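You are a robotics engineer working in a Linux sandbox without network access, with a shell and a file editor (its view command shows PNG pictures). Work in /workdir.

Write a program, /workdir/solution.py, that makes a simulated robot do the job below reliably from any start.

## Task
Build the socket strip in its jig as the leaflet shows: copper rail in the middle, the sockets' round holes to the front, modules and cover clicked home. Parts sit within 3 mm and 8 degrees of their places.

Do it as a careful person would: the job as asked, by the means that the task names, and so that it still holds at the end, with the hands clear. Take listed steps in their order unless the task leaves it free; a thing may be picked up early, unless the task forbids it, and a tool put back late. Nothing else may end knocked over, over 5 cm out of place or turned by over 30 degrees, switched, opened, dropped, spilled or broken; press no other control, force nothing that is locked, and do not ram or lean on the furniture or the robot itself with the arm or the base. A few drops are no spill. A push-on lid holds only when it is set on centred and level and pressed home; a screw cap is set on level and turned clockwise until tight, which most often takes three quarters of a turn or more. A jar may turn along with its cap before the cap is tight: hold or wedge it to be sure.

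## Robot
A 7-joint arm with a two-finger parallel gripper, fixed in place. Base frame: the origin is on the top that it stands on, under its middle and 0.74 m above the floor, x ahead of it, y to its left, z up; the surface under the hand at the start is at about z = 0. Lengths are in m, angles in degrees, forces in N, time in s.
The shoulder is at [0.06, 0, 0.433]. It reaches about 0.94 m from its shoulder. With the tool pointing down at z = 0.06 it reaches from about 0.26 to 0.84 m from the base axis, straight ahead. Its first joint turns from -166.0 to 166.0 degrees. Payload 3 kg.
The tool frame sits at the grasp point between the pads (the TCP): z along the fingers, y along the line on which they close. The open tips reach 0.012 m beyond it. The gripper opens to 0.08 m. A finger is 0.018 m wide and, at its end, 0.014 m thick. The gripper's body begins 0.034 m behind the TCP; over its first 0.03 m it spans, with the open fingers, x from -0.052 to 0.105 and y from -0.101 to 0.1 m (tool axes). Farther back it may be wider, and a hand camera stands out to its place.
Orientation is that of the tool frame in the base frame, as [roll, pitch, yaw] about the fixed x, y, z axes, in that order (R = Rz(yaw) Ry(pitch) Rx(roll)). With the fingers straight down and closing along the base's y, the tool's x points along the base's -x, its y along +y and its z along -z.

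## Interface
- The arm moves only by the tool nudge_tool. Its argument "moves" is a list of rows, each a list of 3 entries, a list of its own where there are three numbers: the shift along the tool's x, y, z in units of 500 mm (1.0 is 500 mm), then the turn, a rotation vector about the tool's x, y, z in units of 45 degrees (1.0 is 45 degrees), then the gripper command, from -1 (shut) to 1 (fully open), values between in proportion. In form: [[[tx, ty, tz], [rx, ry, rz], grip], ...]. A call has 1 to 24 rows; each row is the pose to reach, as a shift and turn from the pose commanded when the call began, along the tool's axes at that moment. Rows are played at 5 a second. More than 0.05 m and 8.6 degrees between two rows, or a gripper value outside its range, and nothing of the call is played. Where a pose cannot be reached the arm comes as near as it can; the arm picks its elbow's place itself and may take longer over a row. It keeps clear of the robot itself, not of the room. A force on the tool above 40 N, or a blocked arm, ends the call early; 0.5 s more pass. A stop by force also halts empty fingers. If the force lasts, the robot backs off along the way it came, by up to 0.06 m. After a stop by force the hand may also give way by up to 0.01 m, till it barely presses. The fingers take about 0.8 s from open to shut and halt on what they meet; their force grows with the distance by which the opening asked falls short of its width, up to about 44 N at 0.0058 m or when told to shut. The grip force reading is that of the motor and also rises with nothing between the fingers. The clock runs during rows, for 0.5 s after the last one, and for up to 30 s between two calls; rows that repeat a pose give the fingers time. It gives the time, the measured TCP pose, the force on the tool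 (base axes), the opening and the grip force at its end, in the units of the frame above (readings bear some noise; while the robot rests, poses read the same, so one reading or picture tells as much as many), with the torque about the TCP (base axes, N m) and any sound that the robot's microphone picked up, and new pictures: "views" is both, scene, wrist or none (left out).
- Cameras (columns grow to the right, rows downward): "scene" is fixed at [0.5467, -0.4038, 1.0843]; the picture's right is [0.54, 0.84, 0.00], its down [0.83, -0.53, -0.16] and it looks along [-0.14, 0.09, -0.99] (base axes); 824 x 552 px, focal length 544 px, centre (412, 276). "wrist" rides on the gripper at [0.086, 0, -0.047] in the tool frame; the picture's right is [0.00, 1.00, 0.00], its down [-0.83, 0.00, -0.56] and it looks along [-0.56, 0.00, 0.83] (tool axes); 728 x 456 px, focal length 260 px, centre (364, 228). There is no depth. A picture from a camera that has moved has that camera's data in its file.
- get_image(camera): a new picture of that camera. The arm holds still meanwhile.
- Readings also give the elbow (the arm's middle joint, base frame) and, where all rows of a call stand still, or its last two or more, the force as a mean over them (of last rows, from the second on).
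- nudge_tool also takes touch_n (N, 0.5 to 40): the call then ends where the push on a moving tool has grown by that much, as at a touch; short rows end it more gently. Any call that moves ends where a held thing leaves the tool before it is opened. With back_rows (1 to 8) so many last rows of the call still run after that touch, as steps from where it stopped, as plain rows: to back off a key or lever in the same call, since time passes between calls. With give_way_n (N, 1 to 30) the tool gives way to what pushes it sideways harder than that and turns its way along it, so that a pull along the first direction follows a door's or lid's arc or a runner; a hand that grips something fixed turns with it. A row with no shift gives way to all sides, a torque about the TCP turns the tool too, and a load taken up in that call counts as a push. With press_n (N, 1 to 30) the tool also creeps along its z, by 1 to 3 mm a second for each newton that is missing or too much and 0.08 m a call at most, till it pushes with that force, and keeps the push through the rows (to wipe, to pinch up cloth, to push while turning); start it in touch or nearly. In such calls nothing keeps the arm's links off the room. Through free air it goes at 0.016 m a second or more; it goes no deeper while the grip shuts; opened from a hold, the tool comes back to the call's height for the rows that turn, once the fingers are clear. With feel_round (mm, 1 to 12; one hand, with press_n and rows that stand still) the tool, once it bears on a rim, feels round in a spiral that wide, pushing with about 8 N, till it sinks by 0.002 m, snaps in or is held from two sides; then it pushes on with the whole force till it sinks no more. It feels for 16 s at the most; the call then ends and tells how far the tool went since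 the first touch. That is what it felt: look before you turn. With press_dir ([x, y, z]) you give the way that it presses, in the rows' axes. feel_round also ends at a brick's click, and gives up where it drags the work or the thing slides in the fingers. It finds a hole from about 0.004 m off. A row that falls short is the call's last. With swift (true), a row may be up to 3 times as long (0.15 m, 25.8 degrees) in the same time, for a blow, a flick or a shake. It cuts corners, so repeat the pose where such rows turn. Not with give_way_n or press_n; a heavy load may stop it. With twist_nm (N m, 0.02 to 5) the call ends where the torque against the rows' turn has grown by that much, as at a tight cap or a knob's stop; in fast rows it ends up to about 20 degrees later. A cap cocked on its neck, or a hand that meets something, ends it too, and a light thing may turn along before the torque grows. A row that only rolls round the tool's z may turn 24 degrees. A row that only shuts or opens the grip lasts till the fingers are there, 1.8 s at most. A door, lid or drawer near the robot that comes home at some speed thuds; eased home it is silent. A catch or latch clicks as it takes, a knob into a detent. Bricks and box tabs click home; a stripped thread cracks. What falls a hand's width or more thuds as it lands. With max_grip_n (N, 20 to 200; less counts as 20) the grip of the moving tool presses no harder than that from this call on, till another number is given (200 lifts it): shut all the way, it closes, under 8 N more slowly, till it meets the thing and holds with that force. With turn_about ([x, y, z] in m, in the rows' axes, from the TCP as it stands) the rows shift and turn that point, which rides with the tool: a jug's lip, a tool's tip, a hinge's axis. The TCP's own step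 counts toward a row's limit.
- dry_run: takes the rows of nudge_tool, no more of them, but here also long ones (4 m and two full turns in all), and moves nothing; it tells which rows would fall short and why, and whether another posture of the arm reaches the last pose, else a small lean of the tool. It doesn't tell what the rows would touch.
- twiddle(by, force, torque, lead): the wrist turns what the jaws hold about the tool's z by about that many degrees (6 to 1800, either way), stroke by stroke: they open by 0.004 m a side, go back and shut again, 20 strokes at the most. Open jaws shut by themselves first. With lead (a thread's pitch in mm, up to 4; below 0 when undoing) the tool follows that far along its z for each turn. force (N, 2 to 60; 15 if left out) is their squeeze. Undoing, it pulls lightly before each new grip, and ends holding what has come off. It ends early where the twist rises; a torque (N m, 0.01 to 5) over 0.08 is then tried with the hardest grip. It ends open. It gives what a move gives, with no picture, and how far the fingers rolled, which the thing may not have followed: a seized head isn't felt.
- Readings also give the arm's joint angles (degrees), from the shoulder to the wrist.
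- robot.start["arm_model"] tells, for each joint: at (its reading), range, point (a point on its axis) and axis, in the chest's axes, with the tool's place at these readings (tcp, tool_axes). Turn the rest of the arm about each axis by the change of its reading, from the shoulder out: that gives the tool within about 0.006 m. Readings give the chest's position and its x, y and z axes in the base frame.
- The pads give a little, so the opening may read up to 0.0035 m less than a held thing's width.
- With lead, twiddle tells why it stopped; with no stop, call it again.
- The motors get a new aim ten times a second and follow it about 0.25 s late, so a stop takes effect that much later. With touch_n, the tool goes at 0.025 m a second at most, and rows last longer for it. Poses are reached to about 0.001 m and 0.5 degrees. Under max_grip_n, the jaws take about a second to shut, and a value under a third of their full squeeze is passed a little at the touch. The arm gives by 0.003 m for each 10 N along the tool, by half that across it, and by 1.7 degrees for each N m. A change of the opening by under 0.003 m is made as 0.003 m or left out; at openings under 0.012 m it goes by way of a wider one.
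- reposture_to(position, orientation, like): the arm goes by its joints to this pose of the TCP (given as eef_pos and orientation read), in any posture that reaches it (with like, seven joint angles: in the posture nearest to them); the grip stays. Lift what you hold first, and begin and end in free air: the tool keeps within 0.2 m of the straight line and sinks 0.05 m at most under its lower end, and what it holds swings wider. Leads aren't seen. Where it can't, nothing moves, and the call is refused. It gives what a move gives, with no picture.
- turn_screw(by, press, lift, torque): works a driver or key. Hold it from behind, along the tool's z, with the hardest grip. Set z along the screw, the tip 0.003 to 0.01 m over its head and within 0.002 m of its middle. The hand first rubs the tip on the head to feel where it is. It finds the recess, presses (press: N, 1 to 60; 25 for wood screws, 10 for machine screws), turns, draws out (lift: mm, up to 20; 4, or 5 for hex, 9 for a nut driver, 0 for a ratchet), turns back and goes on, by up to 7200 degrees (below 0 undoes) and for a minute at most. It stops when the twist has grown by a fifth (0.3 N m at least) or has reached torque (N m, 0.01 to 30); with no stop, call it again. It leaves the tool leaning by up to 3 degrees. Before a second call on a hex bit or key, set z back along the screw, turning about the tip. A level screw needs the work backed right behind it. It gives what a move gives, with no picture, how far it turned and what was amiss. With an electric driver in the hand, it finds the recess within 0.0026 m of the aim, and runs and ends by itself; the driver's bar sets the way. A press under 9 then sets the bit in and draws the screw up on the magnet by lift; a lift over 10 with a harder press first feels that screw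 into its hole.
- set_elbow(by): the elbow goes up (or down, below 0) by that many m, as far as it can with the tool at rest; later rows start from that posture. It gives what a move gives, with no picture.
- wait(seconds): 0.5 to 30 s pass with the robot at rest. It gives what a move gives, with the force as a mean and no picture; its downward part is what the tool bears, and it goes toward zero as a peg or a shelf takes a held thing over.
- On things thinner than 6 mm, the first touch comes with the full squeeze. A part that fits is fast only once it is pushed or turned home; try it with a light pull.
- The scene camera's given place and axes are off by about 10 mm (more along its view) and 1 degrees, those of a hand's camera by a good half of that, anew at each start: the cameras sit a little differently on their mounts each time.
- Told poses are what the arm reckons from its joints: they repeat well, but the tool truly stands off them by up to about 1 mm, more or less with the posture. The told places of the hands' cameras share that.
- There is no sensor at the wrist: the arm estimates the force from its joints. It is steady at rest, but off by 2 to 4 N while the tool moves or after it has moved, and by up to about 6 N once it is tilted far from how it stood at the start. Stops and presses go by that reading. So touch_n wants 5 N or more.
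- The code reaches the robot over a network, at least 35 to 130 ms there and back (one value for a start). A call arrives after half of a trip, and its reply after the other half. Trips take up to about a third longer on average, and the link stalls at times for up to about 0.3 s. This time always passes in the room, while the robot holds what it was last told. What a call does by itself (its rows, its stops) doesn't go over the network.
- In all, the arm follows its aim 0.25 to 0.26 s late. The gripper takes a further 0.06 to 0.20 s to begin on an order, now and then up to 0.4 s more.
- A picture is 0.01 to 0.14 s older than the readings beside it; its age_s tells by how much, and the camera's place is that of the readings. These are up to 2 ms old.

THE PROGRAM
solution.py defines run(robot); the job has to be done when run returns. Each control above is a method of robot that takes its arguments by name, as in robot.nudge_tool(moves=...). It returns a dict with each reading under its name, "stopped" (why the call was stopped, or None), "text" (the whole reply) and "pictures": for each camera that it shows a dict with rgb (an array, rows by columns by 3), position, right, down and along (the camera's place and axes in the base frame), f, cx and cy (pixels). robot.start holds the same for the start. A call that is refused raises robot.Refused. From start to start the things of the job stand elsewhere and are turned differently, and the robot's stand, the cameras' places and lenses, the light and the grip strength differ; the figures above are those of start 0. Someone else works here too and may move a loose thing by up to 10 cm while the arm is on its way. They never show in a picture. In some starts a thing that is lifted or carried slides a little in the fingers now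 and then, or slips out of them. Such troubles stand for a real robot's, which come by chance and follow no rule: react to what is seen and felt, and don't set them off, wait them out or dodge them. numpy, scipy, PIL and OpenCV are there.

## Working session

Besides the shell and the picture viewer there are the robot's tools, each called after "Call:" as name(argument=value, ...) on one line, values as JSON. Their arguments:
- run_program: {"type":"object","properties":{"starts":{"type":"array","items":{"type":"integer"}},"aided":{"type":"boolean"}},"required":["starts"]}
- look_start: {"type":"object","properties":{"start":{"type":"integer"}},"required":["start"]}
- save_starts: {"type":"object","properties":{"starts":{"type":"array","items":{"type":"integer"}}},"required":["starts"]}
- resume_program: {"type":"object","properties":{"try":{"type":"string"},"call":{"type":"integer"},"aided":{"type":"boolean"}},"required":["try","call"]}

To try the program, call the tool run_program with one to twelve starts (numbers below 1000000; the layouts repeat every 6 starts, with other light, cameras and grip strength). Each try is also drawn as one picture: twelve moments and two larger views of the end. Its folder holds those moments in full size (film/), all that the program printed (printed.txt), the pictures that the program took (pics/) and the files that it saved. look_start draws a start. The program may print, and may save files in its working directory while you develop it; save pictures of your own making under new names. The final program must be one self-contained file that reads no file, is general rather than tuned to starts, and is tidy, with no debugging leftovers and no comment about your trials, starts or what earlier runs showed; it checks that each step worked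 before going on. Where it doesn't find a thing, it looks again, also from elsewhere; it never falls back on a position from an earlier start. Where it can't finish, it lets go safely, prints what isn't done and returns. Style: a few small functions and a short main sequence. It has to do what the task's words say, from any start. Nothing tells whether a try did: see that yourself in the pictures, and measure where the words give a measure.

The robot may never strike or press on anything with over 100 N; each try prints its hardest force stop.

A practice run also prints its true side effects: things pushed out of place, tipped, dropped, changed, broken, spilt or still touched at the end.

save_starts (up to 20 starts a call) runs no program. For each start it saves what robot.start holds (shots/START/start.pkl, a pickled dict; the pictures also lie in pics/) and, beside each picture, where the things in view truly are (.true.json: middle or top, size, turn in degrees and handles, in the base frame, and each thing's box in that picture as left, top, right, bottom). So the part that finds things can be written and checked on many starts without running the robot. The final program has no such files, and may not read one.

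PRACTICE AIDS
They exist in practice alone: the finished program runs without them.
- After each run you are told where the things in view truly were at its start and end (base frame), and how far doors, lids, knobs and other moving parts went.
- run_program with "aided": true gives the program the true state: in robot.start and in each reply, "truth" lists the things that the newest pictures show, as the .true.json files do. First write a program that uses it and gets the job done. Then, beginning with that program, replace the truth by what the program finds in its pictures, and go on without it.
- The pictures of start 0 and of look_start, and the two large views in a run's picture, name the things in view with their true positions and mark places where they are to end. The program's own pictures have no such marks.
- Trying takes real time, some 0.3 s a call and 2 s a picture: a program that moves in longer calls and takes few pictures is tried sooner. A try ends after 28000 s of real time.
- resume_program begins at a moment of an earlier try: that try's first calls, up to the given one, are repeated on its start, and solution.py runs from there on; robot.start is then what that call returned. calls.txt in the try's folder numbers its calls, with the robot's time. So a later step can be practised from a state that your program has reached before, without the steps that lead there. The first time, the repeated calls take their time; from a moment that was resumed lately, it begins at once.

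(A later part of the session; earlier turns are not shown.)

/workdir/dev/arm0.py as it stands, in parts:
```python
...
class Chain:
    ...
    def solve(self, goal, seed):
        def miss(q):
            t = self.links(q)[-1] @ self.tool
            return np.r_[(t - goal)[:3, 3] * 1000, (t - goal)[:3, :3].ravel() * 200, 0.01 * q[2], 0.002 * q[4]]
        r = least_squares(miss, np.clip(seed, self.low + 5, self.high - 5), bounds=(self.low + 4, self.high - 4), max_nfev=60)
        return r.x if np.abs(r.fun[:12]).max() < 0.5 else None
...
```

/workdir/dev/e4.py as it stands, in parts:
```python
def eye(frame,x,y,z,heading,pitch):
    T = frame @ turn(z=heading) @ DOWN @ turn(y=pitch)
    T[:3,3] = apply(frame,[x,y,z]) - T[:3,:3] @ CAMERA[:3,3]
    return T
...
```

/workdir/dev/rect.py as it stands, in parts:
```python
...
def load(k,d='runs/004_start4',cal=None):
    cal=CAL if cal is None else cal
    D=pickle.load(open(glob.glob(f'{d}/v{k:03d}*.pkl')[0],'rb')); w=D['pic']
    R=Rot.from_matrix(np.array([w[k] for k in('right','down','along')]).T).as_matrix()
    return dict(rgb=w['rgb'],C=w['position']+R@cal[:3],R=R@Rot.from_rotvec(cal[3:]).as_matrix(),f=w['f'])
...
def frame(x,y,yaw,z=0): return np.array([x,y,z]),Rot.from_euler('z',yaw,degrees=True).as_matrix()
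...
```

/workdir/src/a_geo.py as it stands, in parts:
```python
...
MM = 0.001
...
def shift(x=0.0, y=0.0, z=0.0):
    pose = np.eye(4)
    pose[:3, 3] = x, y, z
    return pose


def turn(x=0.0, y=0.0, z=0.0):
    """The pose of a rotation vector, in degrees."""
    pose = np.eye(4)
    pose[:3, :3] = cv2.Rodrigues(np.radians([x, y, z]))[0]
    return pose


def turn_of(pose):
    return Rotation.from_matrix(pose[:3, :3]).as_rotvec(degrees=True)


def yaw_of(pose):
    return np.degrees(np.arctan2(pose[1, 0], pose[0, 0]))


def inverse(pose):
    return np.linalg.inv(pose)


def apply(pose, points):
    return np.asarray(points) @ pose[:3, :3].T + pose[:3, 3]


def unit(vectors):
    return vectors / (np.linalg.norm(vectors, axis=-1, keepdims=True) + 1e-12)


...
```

View /tmp/a.png

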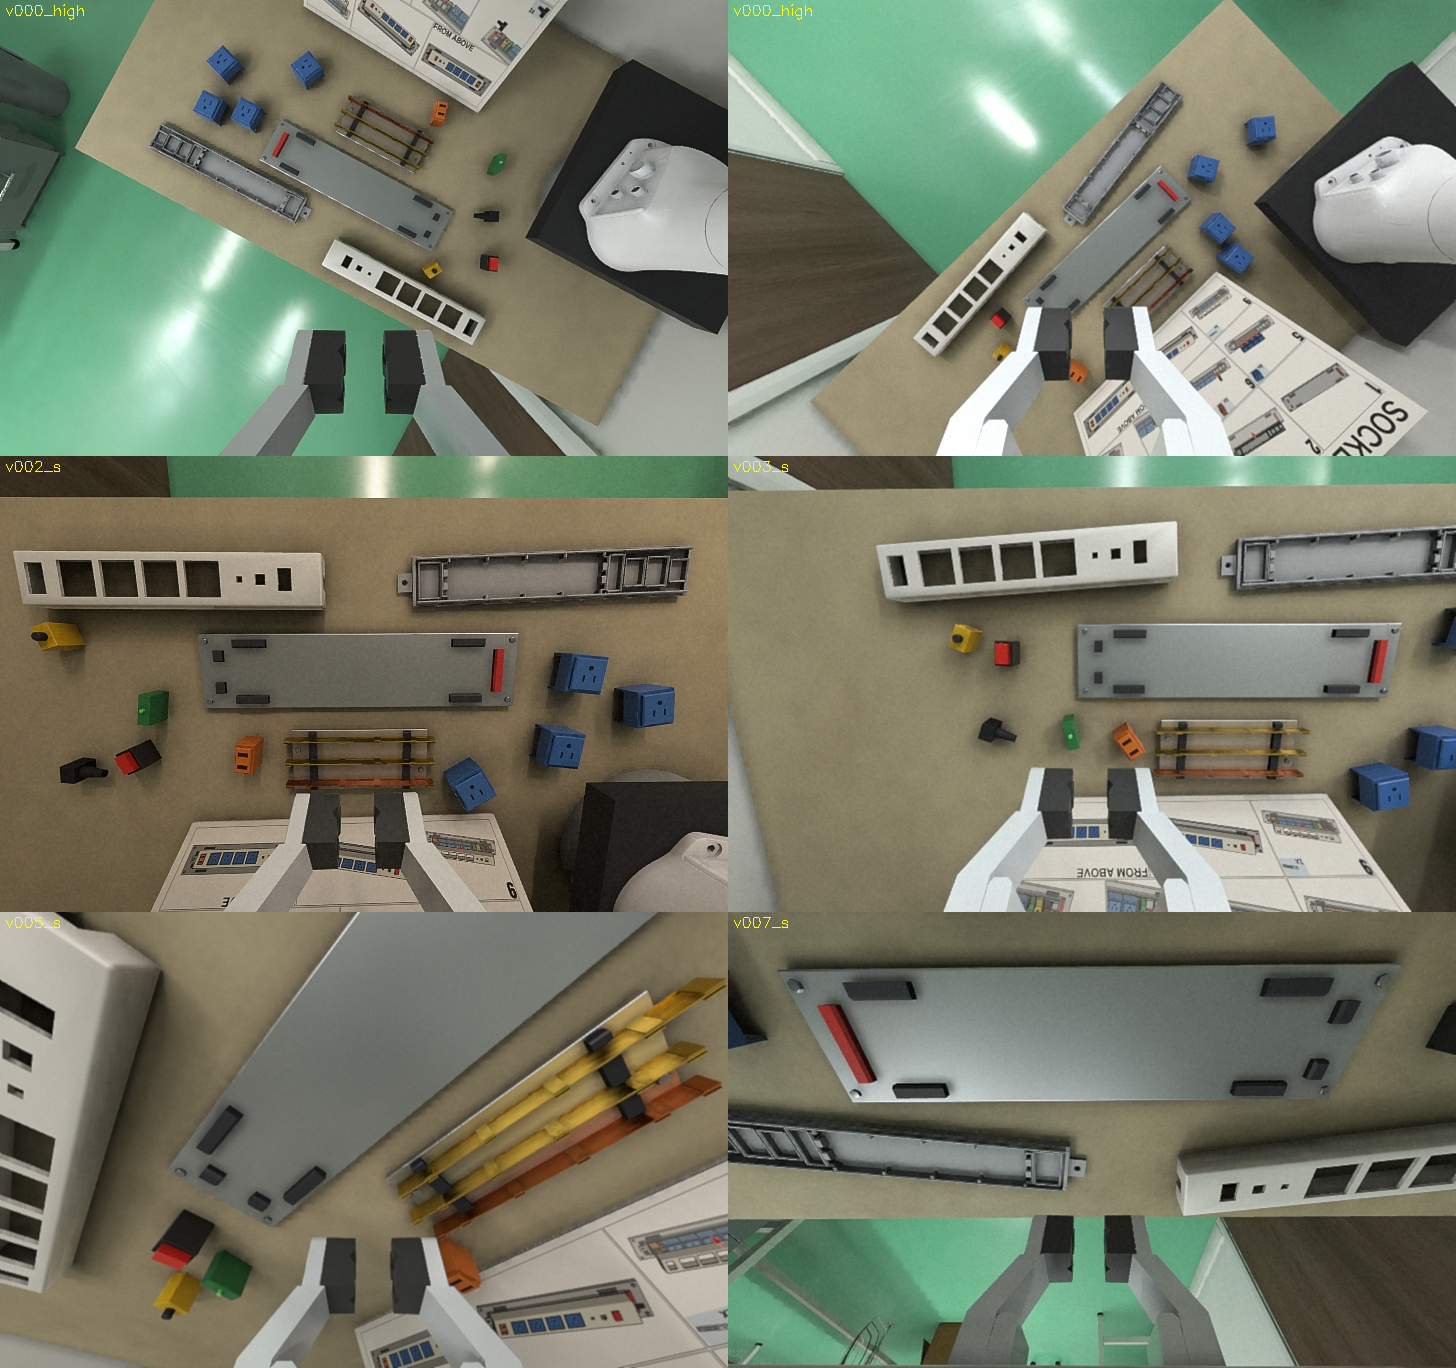

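```bash
cd /workdir && cat > src/b_model.py <<'EOF'


# ---------------------------------------------------------------- shapes, in mm

def box(x0, x1, y0, y1, z0, z1):
    return np.sort([[x0, y0, z0], [x1, y1, z1]], axis=0).astype(float)


def block(length, width, z0, z1, x=0.0, y=0.0):
    return box(x - length / 2, x + length / 2, y - width / 2, y + width / 2, z0, z1)


def outline(length, width, z, x=0.0, y=0.0, bright=0):
    """The four edges of a level rectangle. bright: 1 if it is lighter than its
    surroundings, -1 if darker, 0 if that depends on the light."""
    corners = [(x + a * length / 2, y + b * width / 2, z) for a, b in ((-1, -1), (1, -1), (1, 1), (-1, 1))]
    return [(corners[i - 1], corners[i], bright) for i in range(4)]


def ring(radius, z, x=0.0, y=0.0, bright=0):
    angles = np.linspace(0, 2 * np.pi, 13)
    corners = np.c_[x + radius * np.cos(angles), y + radius * np.sin(angles), np.full(13, z)]
    return [(a, b, bright) for a, b in zip(corners, corners[1:])]


def wires(solid, floor=True):
    """The edges of a box; those of its floor can be left out."""
    (x, y, _), (length, width, _) = solid.mean(axis=0), solid[1] - solid[0]
    top, bottom = (outline(length, width, z, x, y) for z in solid[::-1, 2])
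    return top + [(a[0], b[0], 0) for a, b in zip(top, bottom)] + (bottom if floor else [])


def corners_of(solid):
    return np.array(list(itertools.product(*solid.T)))


class Shape:
    """Boxes that fill space and hide things, and points along the edges that a camera sees."""

    def __init__(self, solids, edges, spacing=2.0):
        self.solids = np.array(solids) * MM
        self.bounds = np.array([self.solids[:, 0].min(axis=0), self.solids[:, 1].max(axis=0)])
        rows = []
        for start, end, bright in edges:
            run = np.subtract(end, start)
            count = int(np.clip(np.linalg.norm(run) / spacing, 1, 40))
            rows += [np.r_[(start + run * (i + 0.5) / count) * MM, unit(run), bright] for i in range(count)]
        self.points, self.tangents, bright = np.split(np.array(rows), [3, 6], axis=1)
        self.bright = bright[:, 0]
EOF
cat > src/c_view.py <<'EOF'


# ---------------------------------------------------------------- pictures and pose fitting

CAMERA = shift(0.086, 0, -0.047) @ turn(y=-34.23) @ turn(z=90)
OPPONENT = np.float32([[1 / 3, 1 / 3, 1 / 3], [0.8, -0.8, 0], [0.4, 0.4, -0.8]])


def nudged(pose, change):
    """A pose changed along and about its own axes (mm and degrees)."""
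    return pose @ shift(*change[:3] * MM) @ turn(*change[3:])


def fingers(opening):
    """The boxes that the two fingers fill, in the tool's frame."""
    gap = opening / 2 / MM
    return np.array([box(-half, half, side * (gap + inner), side * (gap + outer), z0, z1) for side in (-1, 1)
                     for half, inner, outer, z0, z1 in ((10, 0, 15, -9, 13), (12, 1, 22, -22, -9),
                                                        (13, 1, 30, -60, -22))]) * MM


def hidden(points, eye, solids, pose):
    """Which points lie behind one of the boxes as seen from the eye."""
    start = apply(inverse(pose), points)[:, None]
    ray = apply(inverse(pose), eye) - start + 1e-12
    near, far = np.sort([(solids[:, 0] + 0.3 * MM - start) / ray, (solids[:, 1] - 0.3 * MM - start) / ray], axis=0)
    return (np.maximum(near.max(axis=2), 0) < np.minimum(far.min(axis=2), 1)).any(axis=1)


class View:
    """A picture of the wrist camera. mount is the correction of the camera's told pose."""

    def __init__(self, picture, opening, mount):
        self.rgb = picture["rgb"].astype(np.float32)
        self.colour = cv2.GaussianBlur(self.rgb @ OPPONENT.T, (0, 0), 0.6)
        self.focal, self.centre = picture["f"], np.array([picture["cx"], picture["cy"]]) - 0.5
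        self.told = shift(*picture["position"])
        axes = np.transpose([picture[axis] for axis in ("right", "down", "along")])
        self.told[:3, :3] = Rotation.from_matrix(axes).as_matrix()
        self.tool = self.told @ inverse(CAMERA)
        self.opening, self.mount = opening, mount

    @property
    def camera(self):
        return nudged(self.told, self.mount)

    def project(self, points):
        local = apply(inverse(self.camera), points)
        return local[..., :2] / np.maximum(local[..., 2:], 1e-3) * self.focal + self.centre

    def on_level(self, pixels, z):
        """The points at height z that these pixels show."""
        camera, flat = self.camera, (np.asarray(pixels) - self.centre) / self.focal
        rays = flat @ camera[:3, :2].T + camera[:3, 2]
        return camera[:3, 3] + rays * (z - camera[2, 3]) / np.minimum(rays[..., 2:], -1e-3)

    def sees(self, points, things=(), margin=4):
        pixels = self.project(points)
        seen = ((pixels > margin) & (pixels < 2 * self.centre - margin)).all(axis=1)
        for solids, pose in [(fingers(self.opening + 0 * MM), self.tool), *things]:
            if seen.any():
                seen[seen] = ~hidden(points[seen], self.camera[:3, 3], solids, pose)
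        return seen

    def edges(self, points, tangents, bright, reach):
        """Looks for an edge within reach pixels of each point. Gives the edges' places,
        their normals, and weights from 0 to 1 that grow with the contrast."""
        pixels = self.project(points)
        along = unit(self.project(points + tangents * 1e-4) - pixels)
        normals = along[:, ::-1] * [1, -1]
        steps = np.arange(-reach - 1, reach + 1.25, 0.5)
        line = pixels[:, None] + normals[:, None] * steps[:, None]
        profile = sum(cv2.remap(self.colour, np.float32(line + along[:, None] * side), None, cv2.INTER_CUBIC,
                                borderMode=cv2.BORDER_REPLICATE) for side in (-1.2, 0, 1.2)) / 3
        slope = profile[:, 2:] - profile[:, :-2]
        strength = np.linalg.norm(slope, axis=2)
        strength = np.where(bright[:, None] * slope[..., 0] < 0, 0, strength)
        before, middle, after = strength[:, :-2], strength[:, 1:-1], strength[:, 2:]
        peaks = (middle >= before) & (middle > after)
        best = np.argmax(peaks * np.sqrt(middle) / (1 + (steps[2:-2] / reach) ** 2), axis=1)
        before, middle, after, peak = (a[np.arange(len(best)), best] for a in (before, middle, after, peaks))
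        offset = steps[2:-2][best] + 0.25 * peak * (before - after) / np.minimum(before + after - 2 * middle, -1e-6)
        return pixels + normals * offset[:, None], normals, peak * middle ** 2 / (middle ** 2 + 6 ** 2)


def fit(shape, pose, views, freedom, things=(), reaches=(6, 4, 2.5, 1.5, 1.5), calibrate=False):
    """Moves a shape's edges onto those in the views. freedom is the expected error of the pose
    (3 x mm, 3 x degrees); things are the (boxes, pose) that may hide it. With calibrate, the
    camera's mount is corrected too. Gives the pose and the share of its edges that were found."""
    spread = np.r_[freedom, [8, 8, 8, 1, 1, 1] if calibrate else []] + 1e-6
    change, mount, share = np.zeros(len(spread)), views[0].mount.copy(), 0.0

    def misses(change, matches):
        if calibrate:
            views[0].mount[:] = mount + change[6:]
        moved = nudged(pose, change[:6])
        return np.concatenate([((view.project(apply(moved, points)) - places) * normals).sum(axis=1)
                               for view, points, places, normals, _ in matches])

    for reach in reaches:
        moved, matches = nudged(pose, change[:6]), []
        points, tangents = apply(moved, shape.points), shape.tangents @ moved[:3, :3].T
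        for view in views:
            seen = view.sees(points, [(shape.solids, moved), *things])
            if seen.any():
                matches.append((view, shape.points[seen],
                                *view.edges(points[seen], tangents[seen], shape.bright[seen], reach)))
        if sum(len(match[1]) for match in matches) < 12:
            return pose, 0.0
        contrast, base = np.concatenate([match[4] for match in matches]), misses(change, matches)
        slopes = np.array([(misses(change + step, matches) - base) / 0.01 for step in np.eye(len(spread)) * 0.01]).T
        step = np.zeros(len(spread))
        for scale in (reach, reach / 2, reach / 3, reach / 3):
            weights = contrast / (1 + ((base + slopes @ step) / scale) ** 2) / reach ** 2
            step = -np.linalg.solve(slopes.T * weights @ slopes + np.diag(spread ** -2),
                                    slopes.T * weights @ base + change / spread ** 2)
        change = change + step
        share = np.mean(contrast * np.exp(-misses(change, matches) ** 2))
    return nudged(pose, change[:6]), share
EOF
cat > dev/tools.py <<'EOF'
import pickle,glob,sys,os
for f in sorted(glob.glob('/workdir/src/[abc]_*.py')): exec(open(f).read())
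MOUNT4=np.array([3.27,3.91,2.43,-0.227,0.038,-0.062])
def loadv(d,k,mount):
    D=pickle.load(open(glob.glob(f'/workdir/runs/{d}/v{k:03d}*.pkl')[0],'rb')); v=View(D['pic'],D['width'],mount); v.name=f'{d}/{k}'; v.truth=D.get('truth'); return v
def overlay(v,items,things=(),scale=3,crop=True,pad=15,reach=1.5,size=None):
    P=[]
    for shape,T in items:
        pts=apply(T,shape.points); s=v.sees(pts,[(shape.solids,T),*things])
        if s.any():
            pl,n,w=v.edges(pts[s],(shape.tangents@T[:3,:3].T)[s],shape.bright[s],reach); P.append((v.project(pts[s]),pl,w))
    if not P: return np.zeros((50,50,3),np.uint8)
    px,pl,w=[np.concatenate(a) for a in zip(*P)]
    lo=np.maximum(px.min(0)-pad,0).astype(int) if crop else np.array([0,0]); hi=np.minimum(px.max(0)+pad,[728,456]).astype(int) if crop else np.array([728,456])
    if size: scale=min(size[0]/(hi-lo)[0],size[1]/(hi-lo)[1])
    im=cv2.resize(np.clip(v.rgb[lo[1]:hi[1],lo[0]:hi[0],::-1],0,255).astype(np.uint8),None,fx=scale,fy=scale,interpolation=cv2.INTER_CUBIC)
    for p,q,ww in zip(px,pl,w):
        good=ww*np.exp(-((p-q)**2).sum())>0.4
        cv2.circle(im,tuple(np.round(((p-lo+0.5)*scale-0.5)*8).astype(int)),9,(0,255,0) if good else (255,0,255),-1,cv2.LINE_AA,3)
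    return im
def sheet(ims,cols,out='/tmp/a.png'):
    rows=[ims[i:i+cols] for i in range(0,len(ims),cols)]; R=[]
    for r in rows:
        H=max(i.shape[0] for i in r); R.append(np.hstack([np.pad(i,((0,H-i.shape[0]+4),(0,4),(0,0))) for i in r]))
    W=max(i.shape[1] for i in R); cv2.imwrite(out,np.vstack([np.pad(i,((0,0),(0,W-i.shape[1]),(0,0))) for i in R]))
def show(T): return f"{(T[:3,3]*1000).round(2)} {turn_of(T@turn(z=-yaw_of(T)))[:2].round(2)} yaw {yaw_of(T):.2f}"
def learn(make,P0,groups,fixed=(),iters=6,sig=1.0,viewsig=0.25,reaches=(3,2,1.5,1.5,1.5,1.5),zsig=0.3):
    """groups: list of [pose, views, things]; optimises model parameters, poses, small per-view shifts"""
    names=[k for k in P0 if k not in fixed]; P=dict(P0)
    def raw(P):
        s,e,*_=make(type('p',(),P)); return s,np.array([np.r_[a,b,c] for a,b,c in e],float)
    vs=[(gi,v) for gi,g in enumerate(groups) for v in g[1]]; off=np.zeros((len(vs),3))
    for reach in reaches:
        s,E=raw(P); sol=np.array(s)*MM
        cnt=np.clip(np.linalg.norm(E[:,3:6]-E[:,:3],axis=1)/2,1,40).astype(int)
        ei=np.repeat(np.arange(len(E)),cnt); fr=np.concatenate([(np.arange(c)+.5)/c for c in cnt])[:,None]
        pts=lambda E:(E[ei,:3]*(1-fr)+E[ei,3:6]*fr)*MM
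        p0=pts(E); tg=unit(E[ei,3:6]-E[ei,:3]); dP=[(pts(raw({**P,k:P[k]+.01})[1])-p0)/.01 for k in names]
        n=len(names)+6*len(groups)+3*len(vs); A=[];b=[];W=[];EI=[]
        for vi,(gi,v) in enumerate(vs):
            T=shift(*off[vi]*MM)@groups[gi][0]; X=apply(T,p0); seen=v.sees(X,[(sol,T),*groups[gi][2]])
            if seen.sum()<5: continue
            pl,nr,w=v.edges(X[seen],(tg@T[:3,:3].T)[seen],E[ei,6][seen],reach)
            f=lambda X:((v.project(X[seen])-pl)*nr).sum(1); r=f(X); J=np.zeros((len(r),n))
            for k,d in enumerate(dP): J[:,k]=(f(apply(T,p0+d*.01))-r)/.01
            for k in range(6): J[:,len(names)+6*gi+k]=(f(apply(nudged(T,np.eye(6)[k]*.01),p0))-r)/.01
            for k in range(3): J[:,len(names)+6*len(groups)+3*vi+k]=(f(X+np.eye(3)[k]*1e-5)-r)/.01
            A.append(J);b.append(r);W.append(w);EI.append(ei[seen])
        A,b,W,EI=map(np.concatenate,(A,b,W,EI))
        sg=np.r_[np.full(len(names),sig),np.tile([5,5,zsig,.05,.05,3],len(groups)),np.full(3*len(vs),viewsig)]
        x0=np.r_[[P[k]-P0[k] for k in names],np.concatenate([[0,0,(g[0][2,3]-(g[3] if len(g)>3 else 0))*1000,*turn_of(turn(z=-yaw_of(g[0]))@g[0])[:2],0] for g in groups]),off.ravel()]; st=np.zeros(n)
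        for _ in range(5):
            w=W/(1+((b+A@st)/(reach/3))**2)*0.3; H=A.T*w@A+np.diag(sg**-2); st=-np.linalg.solve(H,A.T*w@b+x0/sg**2)
        for k,d in zip(names,st): P[k]+=d
        for gi,g in enumerate(groups): g[0]=nudged(g[0],st[len(names)+6*gi:][:6])
        off+=st[len(names)+6*len(groups):].reshape(-1,3)
    sd=np.sqrt(np.diag(np.linalg.inv(H)))
    print(' '.join(f'{k}={P[k]:.2f}({s:.2f})' for k,s in zip(names,sd))); 
    for g in groups: print('  pose',show(g[0]))
    r=b+A@st; print('  share',np.mean(W*np.exp(-r**2)).round(3),'view offsets',off.std(0).round(2))
    learn.edge=[(i,np.mean((W*np.exp(-r**2))[EI==i]) if (EI==i).any() else np.nan) for i in range(len(E))]; learn.off=off
    return P
def mk(make,P,spacing=2.0): 
    s,e=make(type('p',(),P)); return Shape(s,e,spacing)
EOF
cat > dev/l_jig.py <<'EOF'
exec(open('/workdir/dev/tools.py').read())
def jig(p):
    bl=[box(a*p.gx0,a*p.gx1,b*p.gy0,b*p.gy1,0,p.h) for a in(-1,1) for b in(-1,1)]+[box(p.sx0,p.sx1,b*p.sy0,b*p.sy1,0,p.h) for b in(-1,1)]+[box(-p.rx0,-p.rx1,-p.ry,p.ry,0,p.h)]
    E=outline(p.L,p.W,0); S=[block(p.L,p.W,-6,0)]
    for a in(-1,1):
        for b in (-1,1):
            E+=outline(p.gx1-p.gx0,p.gy1-p.gy0,0,a*(p.gx0+p.gx1)/2,b*(p.gy0+p.gy1)/2,-1)+outline(p.gx1-p.gx0,p.gy1-p.gy0-p.c,p.h,a*(p.gx0+p.gx1)/2,b*(p.gy0+p.gy1+p.c)/2,-1)
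            S+=[box(a*p.gx0,a*p.gx1,b*p.gy0,b*p.gy1,0,p.h-3),box(a*p.gx0,a*p.gx1,b*(p.gy0+p.c),b*p.gy1,0,p.h)]
    for b in (-1,1):
        E+=outline(p.sx1-p.sx0,p.sy1-p.sy0,0,(p.sx0+p.sx1)/2,b*(p.sy0+p.sy1)/2,-1)+outline(p.sx1-p.sx0-p.c,p.sy1-p.sy0,p.h,(p.sx0+p.sx1+p.c)/2,b*(p.sy0+p.sy1)/2,-1)
        S+=[box(p.sx0,p.sx1,b*p.sy0,b*p.sy1,0,p.h-3),box(p.sx0+p.c,p.sx1,b*p.sy0,b*p.sy1,0,p.h)]
    E+=outline(p.rx1-p.rx0,2*p.ry,0,-(p.rx0+p.rx1)/2)+outline(p.rx1-p.rx0-p.c,2*p.ry,p.h,-(p.rx0+p.rx1+p.c)/2)
    S+=[box(-p.rx0,-p.rx1,-p.ry,p.ry,0,p.h-3),box(-p.rx0-p.c,-p.rx1,-p.ry,p.ry,0,p.h)]
    return S,E
P=dict(L=400,W=94,gx0=114.5,gx1=154.5,gy0=29.8,gy1=40.8,h=7,sx0=168.8,sx1=179.8,sy0=13,sy1=28,rx0=168.8,rx1=179.8,ry=27.5,c=3)
if __name__=='__main__':
    m=MOUNT4.copy(); V=[loadv('004_start4',k,m) for k in (0,1,2,3,4,5,7,8,9,10,11,12,19,20,23,31,41,54,58,62,66)]
    T,s=fit(mk(jig,P),shift(0.4505,-0.199,0.006),V,[3,3,3,.1,.1,1],calibrate=True); print(show(T),s,m)
    g=[[T,V,[],0.006]]; P=learn(jig,P,g,zsig=3)
    T,s=fit(mk(jig,P),g[0][0],V,[3,3,3,.1,.1,1],calibrate=True); print(show(T),s,m)
    g=[[T,V,[],0.006]]; P=learn(jig,P,g,zsig=3); print(np.round([e for i,e in learn.edge],1))
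    sheet([overlay(V[i],[(mk(jig,P),T)],scale=2) for i in (4,5)],1)
EOF
python3 dev/l_jig.py
```

```text
[ 450.61 -198.94    7.29] [-0.12 -0.04] yaw -0.01 0.40126818662069186 [ 3.70923587  4.65294898  1.17123551 -0.06254816 -0.02518208 -0.08141225]
L=398.66(0.18) W=93.13(0.11) gx0=115.05(0.09) gx1=154.90(0.09) gy0=29.73(0.05) gy1=39.97(0.05) h=7.02(0.10) sx0=168.73(0.11) sx1=178.91(0.11) sy0=12.69(0.11) sy1=26.95(0.11) rx0=168.71(0.10) rx1=179.01(0.10) ry=27.02(0.12) c=1.81(0.07)
  pose [ 450.48 -199.02    8.66] [ 0.01 -0.02] yaw -0.01
  share 0.637 view offsets [0.14 0.18 0.14]
[ 450.6  -199.01    7.9 ] [ 0.03 -0.05] yaw -0.00 0.6113674938331826 [ 3.62168191  4.14797178  2.13735073 -0.22538963 -0.01384769 -0.09271903]
L=398.51(0.18) W=92.96(0.11) gx0=115.14(0.09) gx1=154.93(0.09) gy0=29.69(0.05) gy1=39.89(0.05) h=7.01(0.09) sx0=168.73(0.11) sx1=178.87(0.11) sy0=12.68(0.11) sy1=26.89(0.11) rx0=168.71(0.10) rx1=178.98(0.10) ry=26.96(0.11) c=1.80(0.07)
  pose [ 450.62 -199.02    7.94] [ 0.01 -0.04] yaw -0.01
  share 0.648 view offsets [0.1  0.08 0.09]
[0.7 0.7 0.6 0.7 0.9 0.7 0.9 0.9 0.7 0.8 0.4 0.1 0.8 0.8 0.9 0.4 0.7 0.4
 0.5 0.7 0.8 0.8 0.8 0.9 0.4 0.8 0.8 0.1 0.9 0.8 0.7 0.5 0.4 0.3 0.7 0.6
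 0.8 0.9 0.6 0.9 0.1 0.7 0.8 0.3 0.8 0.8 0.6 0.8 0.1 0.2 0.8 0.6 0.8 0.8
 0.9 0.5 0.9 0.7 0.8 0.9]
```

```bash
cd /workdir; ls; ls src dev runs; cat src/a_geo.py src/b_model.py src/c_view.py
```

```text
dev
pics
runs
shots
solution.py
src
start0
dev:
arm0.py
calib0.py
e1.py
e2.py
e3.py
e4.py
l_jig.py
mont.py
rect.py
tomo.py
tools.py
xlib.py

runs:
002_start1
003_start4
004_start4
005_start4
006_start0
006_start1
006_start10
006_start2
006_start3
006_start5

src:
a_geo.py
b_model.py
c_view.py
import itertools

import cv2
import numpy as np
from scipy.optimize import least_squares
from scipy.spatial.transform import Rotation

MM = 0.001


# ---------------------------------------------------------------- poses

def shift(x=0.0, y=0.0, z=0.0):
    pose = np.eye(4)
    pose[:3, 3] = x, y, z
    return pose


def turn(x=0.0, y=0.0, z=0.0):
    """The pose of a rotation vector, in degrees."""
    pose = np.eye(4)
    pose[:3, :3] = cv2.Rodrigues(np.radians([x, y, z]))[0]
    return pose


def turn_of(pose):
    return Rotation.from_matrix(pose[:3, :3]).as_rotvec(degrees=True)


def yaw_of(pose):
    return np.degrees(np.arctan2(pose[1, 0], pose[0, 0]))


def inverse(pose):
    return np.linalg.inv(pose)


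def apply(pose, points):
    return np.asarray(points) @ pose[:3, :3].T + pose[:3, 3]


def unit(vectors):
    return vectors / (np.linalg.norm(vectors, axis=-1, keepdims=True) + 1e-12)


DOWN = turn(x=180)


# ---------------------------------------------------------------- shapes, in mm

def box(x0, x1, y0, y1, z0, z1):
    return np.sort([[x0, y0, z0], [x1, y1, z1]], axis=0).astype(float)


def block(length, width, z0, z1, x=0.0, y=0.0):
    return box(x - length / 2, x + length / 2, y - width / 2, y + width / 2, z0, z1)


def outline(length, width, z, x=0.0, y=0.0, bright=0):
    """The four edges of a level rectangle. bright: 1 if it is lighter than its
    surroundings, -1 if darker, 0 if that depends on the light."""
    corners = [(x + a * length / 2, y + b * width / 2, z) for a, b in ((-1, -1), (1, -1), (1, 1), (-1, 1))]
    return [(corners[i - 1], corners[i], bright) for i in range(4)]


def ring(radius, z, x=0.0, y=0.0, bright=0):
    angles = np.linspace(0, 2 * np.pi, 13)
    corners = np.c_[x + radius * np.cos(angles), y + radius * np.sin(angles), np.full(13, z)]
    return [(a, b, bright) for a, b in zip(corners, corners[1:])]


def wires(solid, floor=True):
    """The edges of a box; those of its floor can be left out."""
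    (x, y, _), (length, width, _) = solid.mean(axis=0), solid[1] - solid[0]
    top, bottom = (outline(length, width, z, x, y) for z in solid[::-1, 2])
    return top + [(a[0], b[0], 0) for a, b in zip(top, bottom)] + (bottom if floor else [])


def corners_of(solid):
    return np.array(list(itertools.product(*solid.T)))


class Shape:
    """Boxes that fill space and hide things, and points along the edges that a camera sees."""

    def __init__(self, solids, edges, spacing=2.0):
        self.solids = np.array(solids) * MM
        self.bounds = np.array([self.solids[:, 0].min(axis=0), self.solids[:, 1].max(axis=0)])
        rows = []
        for start, end, bright in edges:
            run = np.subtract(end, start)
            count = int(np.clip(np.linalg.norm(run) / spacing, 1, 40))
            rows += [np.r_[(start + run * (i + 0.5) / count) * MM, unit(run), bright] for i in range(count)]
        self.points, self.tangents, bright = np.split(np.array(rows), [3, 6], axis=1)
        self.bright = bright[:, 0]


# ---------------------------------------------------------------- pictures and pose fitting

CAMERA = shift(0.086, 0, -0.047) @ turn(y=-34.23) @ turn(z=90)
OPPONENT = np.float32([[1 / 3, 1 / 3, 1 / 3], [0.8, -0.8, 0], [0.4, 0.4, -0.8]])


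def nudged(pose, change):
    """A pose changed along and about its own axes (mm and degrees)."""
    return pose @ shift(*change[:3] * MM) @ turn(*change[3:])


def fingers(opening):
    """The boxes that the two fingers fill, in the tool's frame."""
    gap = opening / 2 / MM
    return np.array([box(-half, half, side * (gap + inner), side * (gap + outer), z0, z1) for side in (-1, 1)
                     for half, inner, outer, z0, z1 in ((10, 0, 15, -9, 13), (12, 1, 22, -22, -9),
                                                        (13, 1, 30, -60, -22))]) * MM


def hidden(points, eye, solids, pose):
    """Which points lie behind one of the boxes as seen from the eye."""
    start = apply(inverse(pose), points)[:, None]
    ray = apply(inverse(pose), eye) - start + 1e-12
    near, far = np.sort([(solids[:, 0] + 0.3 * MM - start) / ray, (solids[:, 1] - 0.3 * MM - start) / ray], axis=0)
    return (np.maximum(near.max(axis=2), 0) < np.minimum(far.min(axis=2), 1)).any(axis=1)


class View:
    """A picture of the wrist camera. mount is the correction of the camera's told pose."""

    def __init__(self, picture, opening, mount):
        self.rgb = picture["rgb"].astype(np.float32)
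        self.colour = cv2.GaussianBlur(self.rgb @ OPPONENT.T, (0, 0), 0.6)
        self.focal, self.centre = picture["f"], np.array([picture["cx"], picture["cy"]]) - 0.5
        self.told = shift(*picture["position"])
        axes = np.transpose([picture[axis] for axis in ("right", "down", "along")])
        self.told[:3, :3] = Rotation.from_matrix(axes).as_matrix()
        self.tool = self.told @ inverse(CAMERA)
        self.opening, self.mount = opening, mount

    @property
    def camera(self):
        return nudged(self.told, self.mount)

    def project(self, points):
        local = apply(inverse(self.camera), points)
        return local[..., :2] / np.maximum(local[..., 2:], 1e-3) * self.focal + self.centre

    def on_level(self, pixels, z):
        """The points at height z that these pixels show."""
        camera, flat = self.camera, (np.asarray(pixels) - self.centre) / self.focal
        rays = flat @ camera[:3, :2].T + camera[:3, 2]
        return camera[:3, 3] + rays * (z - camera[2, 3]) / np.minimum(rays[..., 2:], -1e-3)

    def sees(self, points, things=(), margin=4):
        pixels = self.project(points)
        seen = ((pixels > margin) & (pixels < 2 * self.centre - margin)).all(axis=1)
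        for solids, pose in [(fingers(self.opening + 0 * MM), self.tool), *things]:
            if seen.any():
                seen[seen] = ~hidden(points[seen], self.camera[:3, 3], solids, pose)
        return seen

    def edges(self, points, tangents, bright, reach):
        """Looks for an edge within reach pixels of each point. Gives the edges' places,
        their normals, and weights from 0 to 1 that grow with the contrast."""
        pixels = self.project(points)
        along = unit(self.project(points + tangents * 1e-4) - pixels)
        normals = along[:, ::-1] * [1, -1]
        steps = np.arange(-reach - 1, reach + 1.25, 0.5)
        line = pixels[:, None] + normals[:, None] * steps[:, None]
        profile = sum(cv2.remap(self.colour, np.float32(line + along[:, None] * side), None, cv2.INTER_CUBIC,
                                borderMode=cv2.BORDER_REPLICATE) for side in (-1.2, 0, 1.2)) / 3
        slope = profile[:, 2:] - profile[:, :-2]
        strength = np.linalg.norm(slope, axis=2)
        strength = np.where(bright[:, None] * slope[..., 0] < 0, 0, strength)
        before, middle, after = strength[:, :-2], strength[:, 1:-1], strength[:, 2:]
        peaks = (middle >= before) & (middle > after)
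        best = np.argmax(peaks * np.sqrt(middle) / (1 + (steps[2:-2] / reach) ** 2), axis=1)
        before, middle, after, peak = (a[np.arange(len(best)), best] for a in (before, middle, after, peaks))
        offset = steps[2:-2][best] + 0.25 * peak * (before - after) / np.minimum(before + after - 2 * middle, -1e-6)
        return pixels + normals * offset[:, None], normals, peak * middle ** 2 / (middle ** 2 + 6 ** 2)


def fit(shape, pose, views, freedom, things=(), reaches=(6, 4, 2.5, 1.5, 1.5), calibrate=False):
    """Moves a shape's edges onto those in the views. freedom is the expected error of the pose
    (3 x mm, 3 x degrees); things are the (boxes, pose) that may hide it. With calibrate, the
    camera's mount is corrected too. Gives the pose and the share of its edges that were found."""
    spread = np.r_[freedom, [8, 8, 8, 1, 1, 1] if calibrate else []] + 1e-6
    change, mount, share = np.zeros(len(spread)), views[0].mount.copy(), 0.0

    def misses(change, matches):
        if calibrate:
            views[0].mount[:] = mount + change[6:]
        moved = nudged(pose, change[:6])
        return np.concatenate([((view.project(apply(moved, points)) - places) * normals).sum(axis=1)
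                               for view, points, places, normals, _ in matches])

    for reach in reaches:
        moved, matches = nudged(pose, change[:6]), []
        points, tangents = apply(moved, shape.points), shape.tangents @ moved[:3, :3].T
        for view in views:
            seen = view.sees(points, [(shape.solids, moved), *things])
            if seen.any():
                matches.append((view, shape.points[seen],
                                *view.edges(points[seen], tangents[seen], shape.bright[seen], reach)))
        if sum(len(match[1]) for match in matches) < 12:
            return pose, 0.0
        contrast, base = np.concatenate([match[4] for match in matches]), misses(change, matches)
        slopes = np.array([(misses(change + step, matches) - base) / 0.01 for step in np.eye(len(spread)) * 0.01]).T
        step = np.zeros(len(spread))
        for scale in (reach, reach / 2, reach / 3, reach / 3):
            weights = contrast / (1 + ((base + slopes @ step) / scale) ** 2) / reach ** 2
            step = -np.linalg.solve(slopes.T * weights @ slopes + np.diag(spread ** -2),
                                    slopes.T * weights @ base + change / spread ** 2)
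        change = change + step
        share = np.mean(contrast * np.exp(-misses(change, matches) ** 2))
    return nudged(pose, change[:6]), share
```

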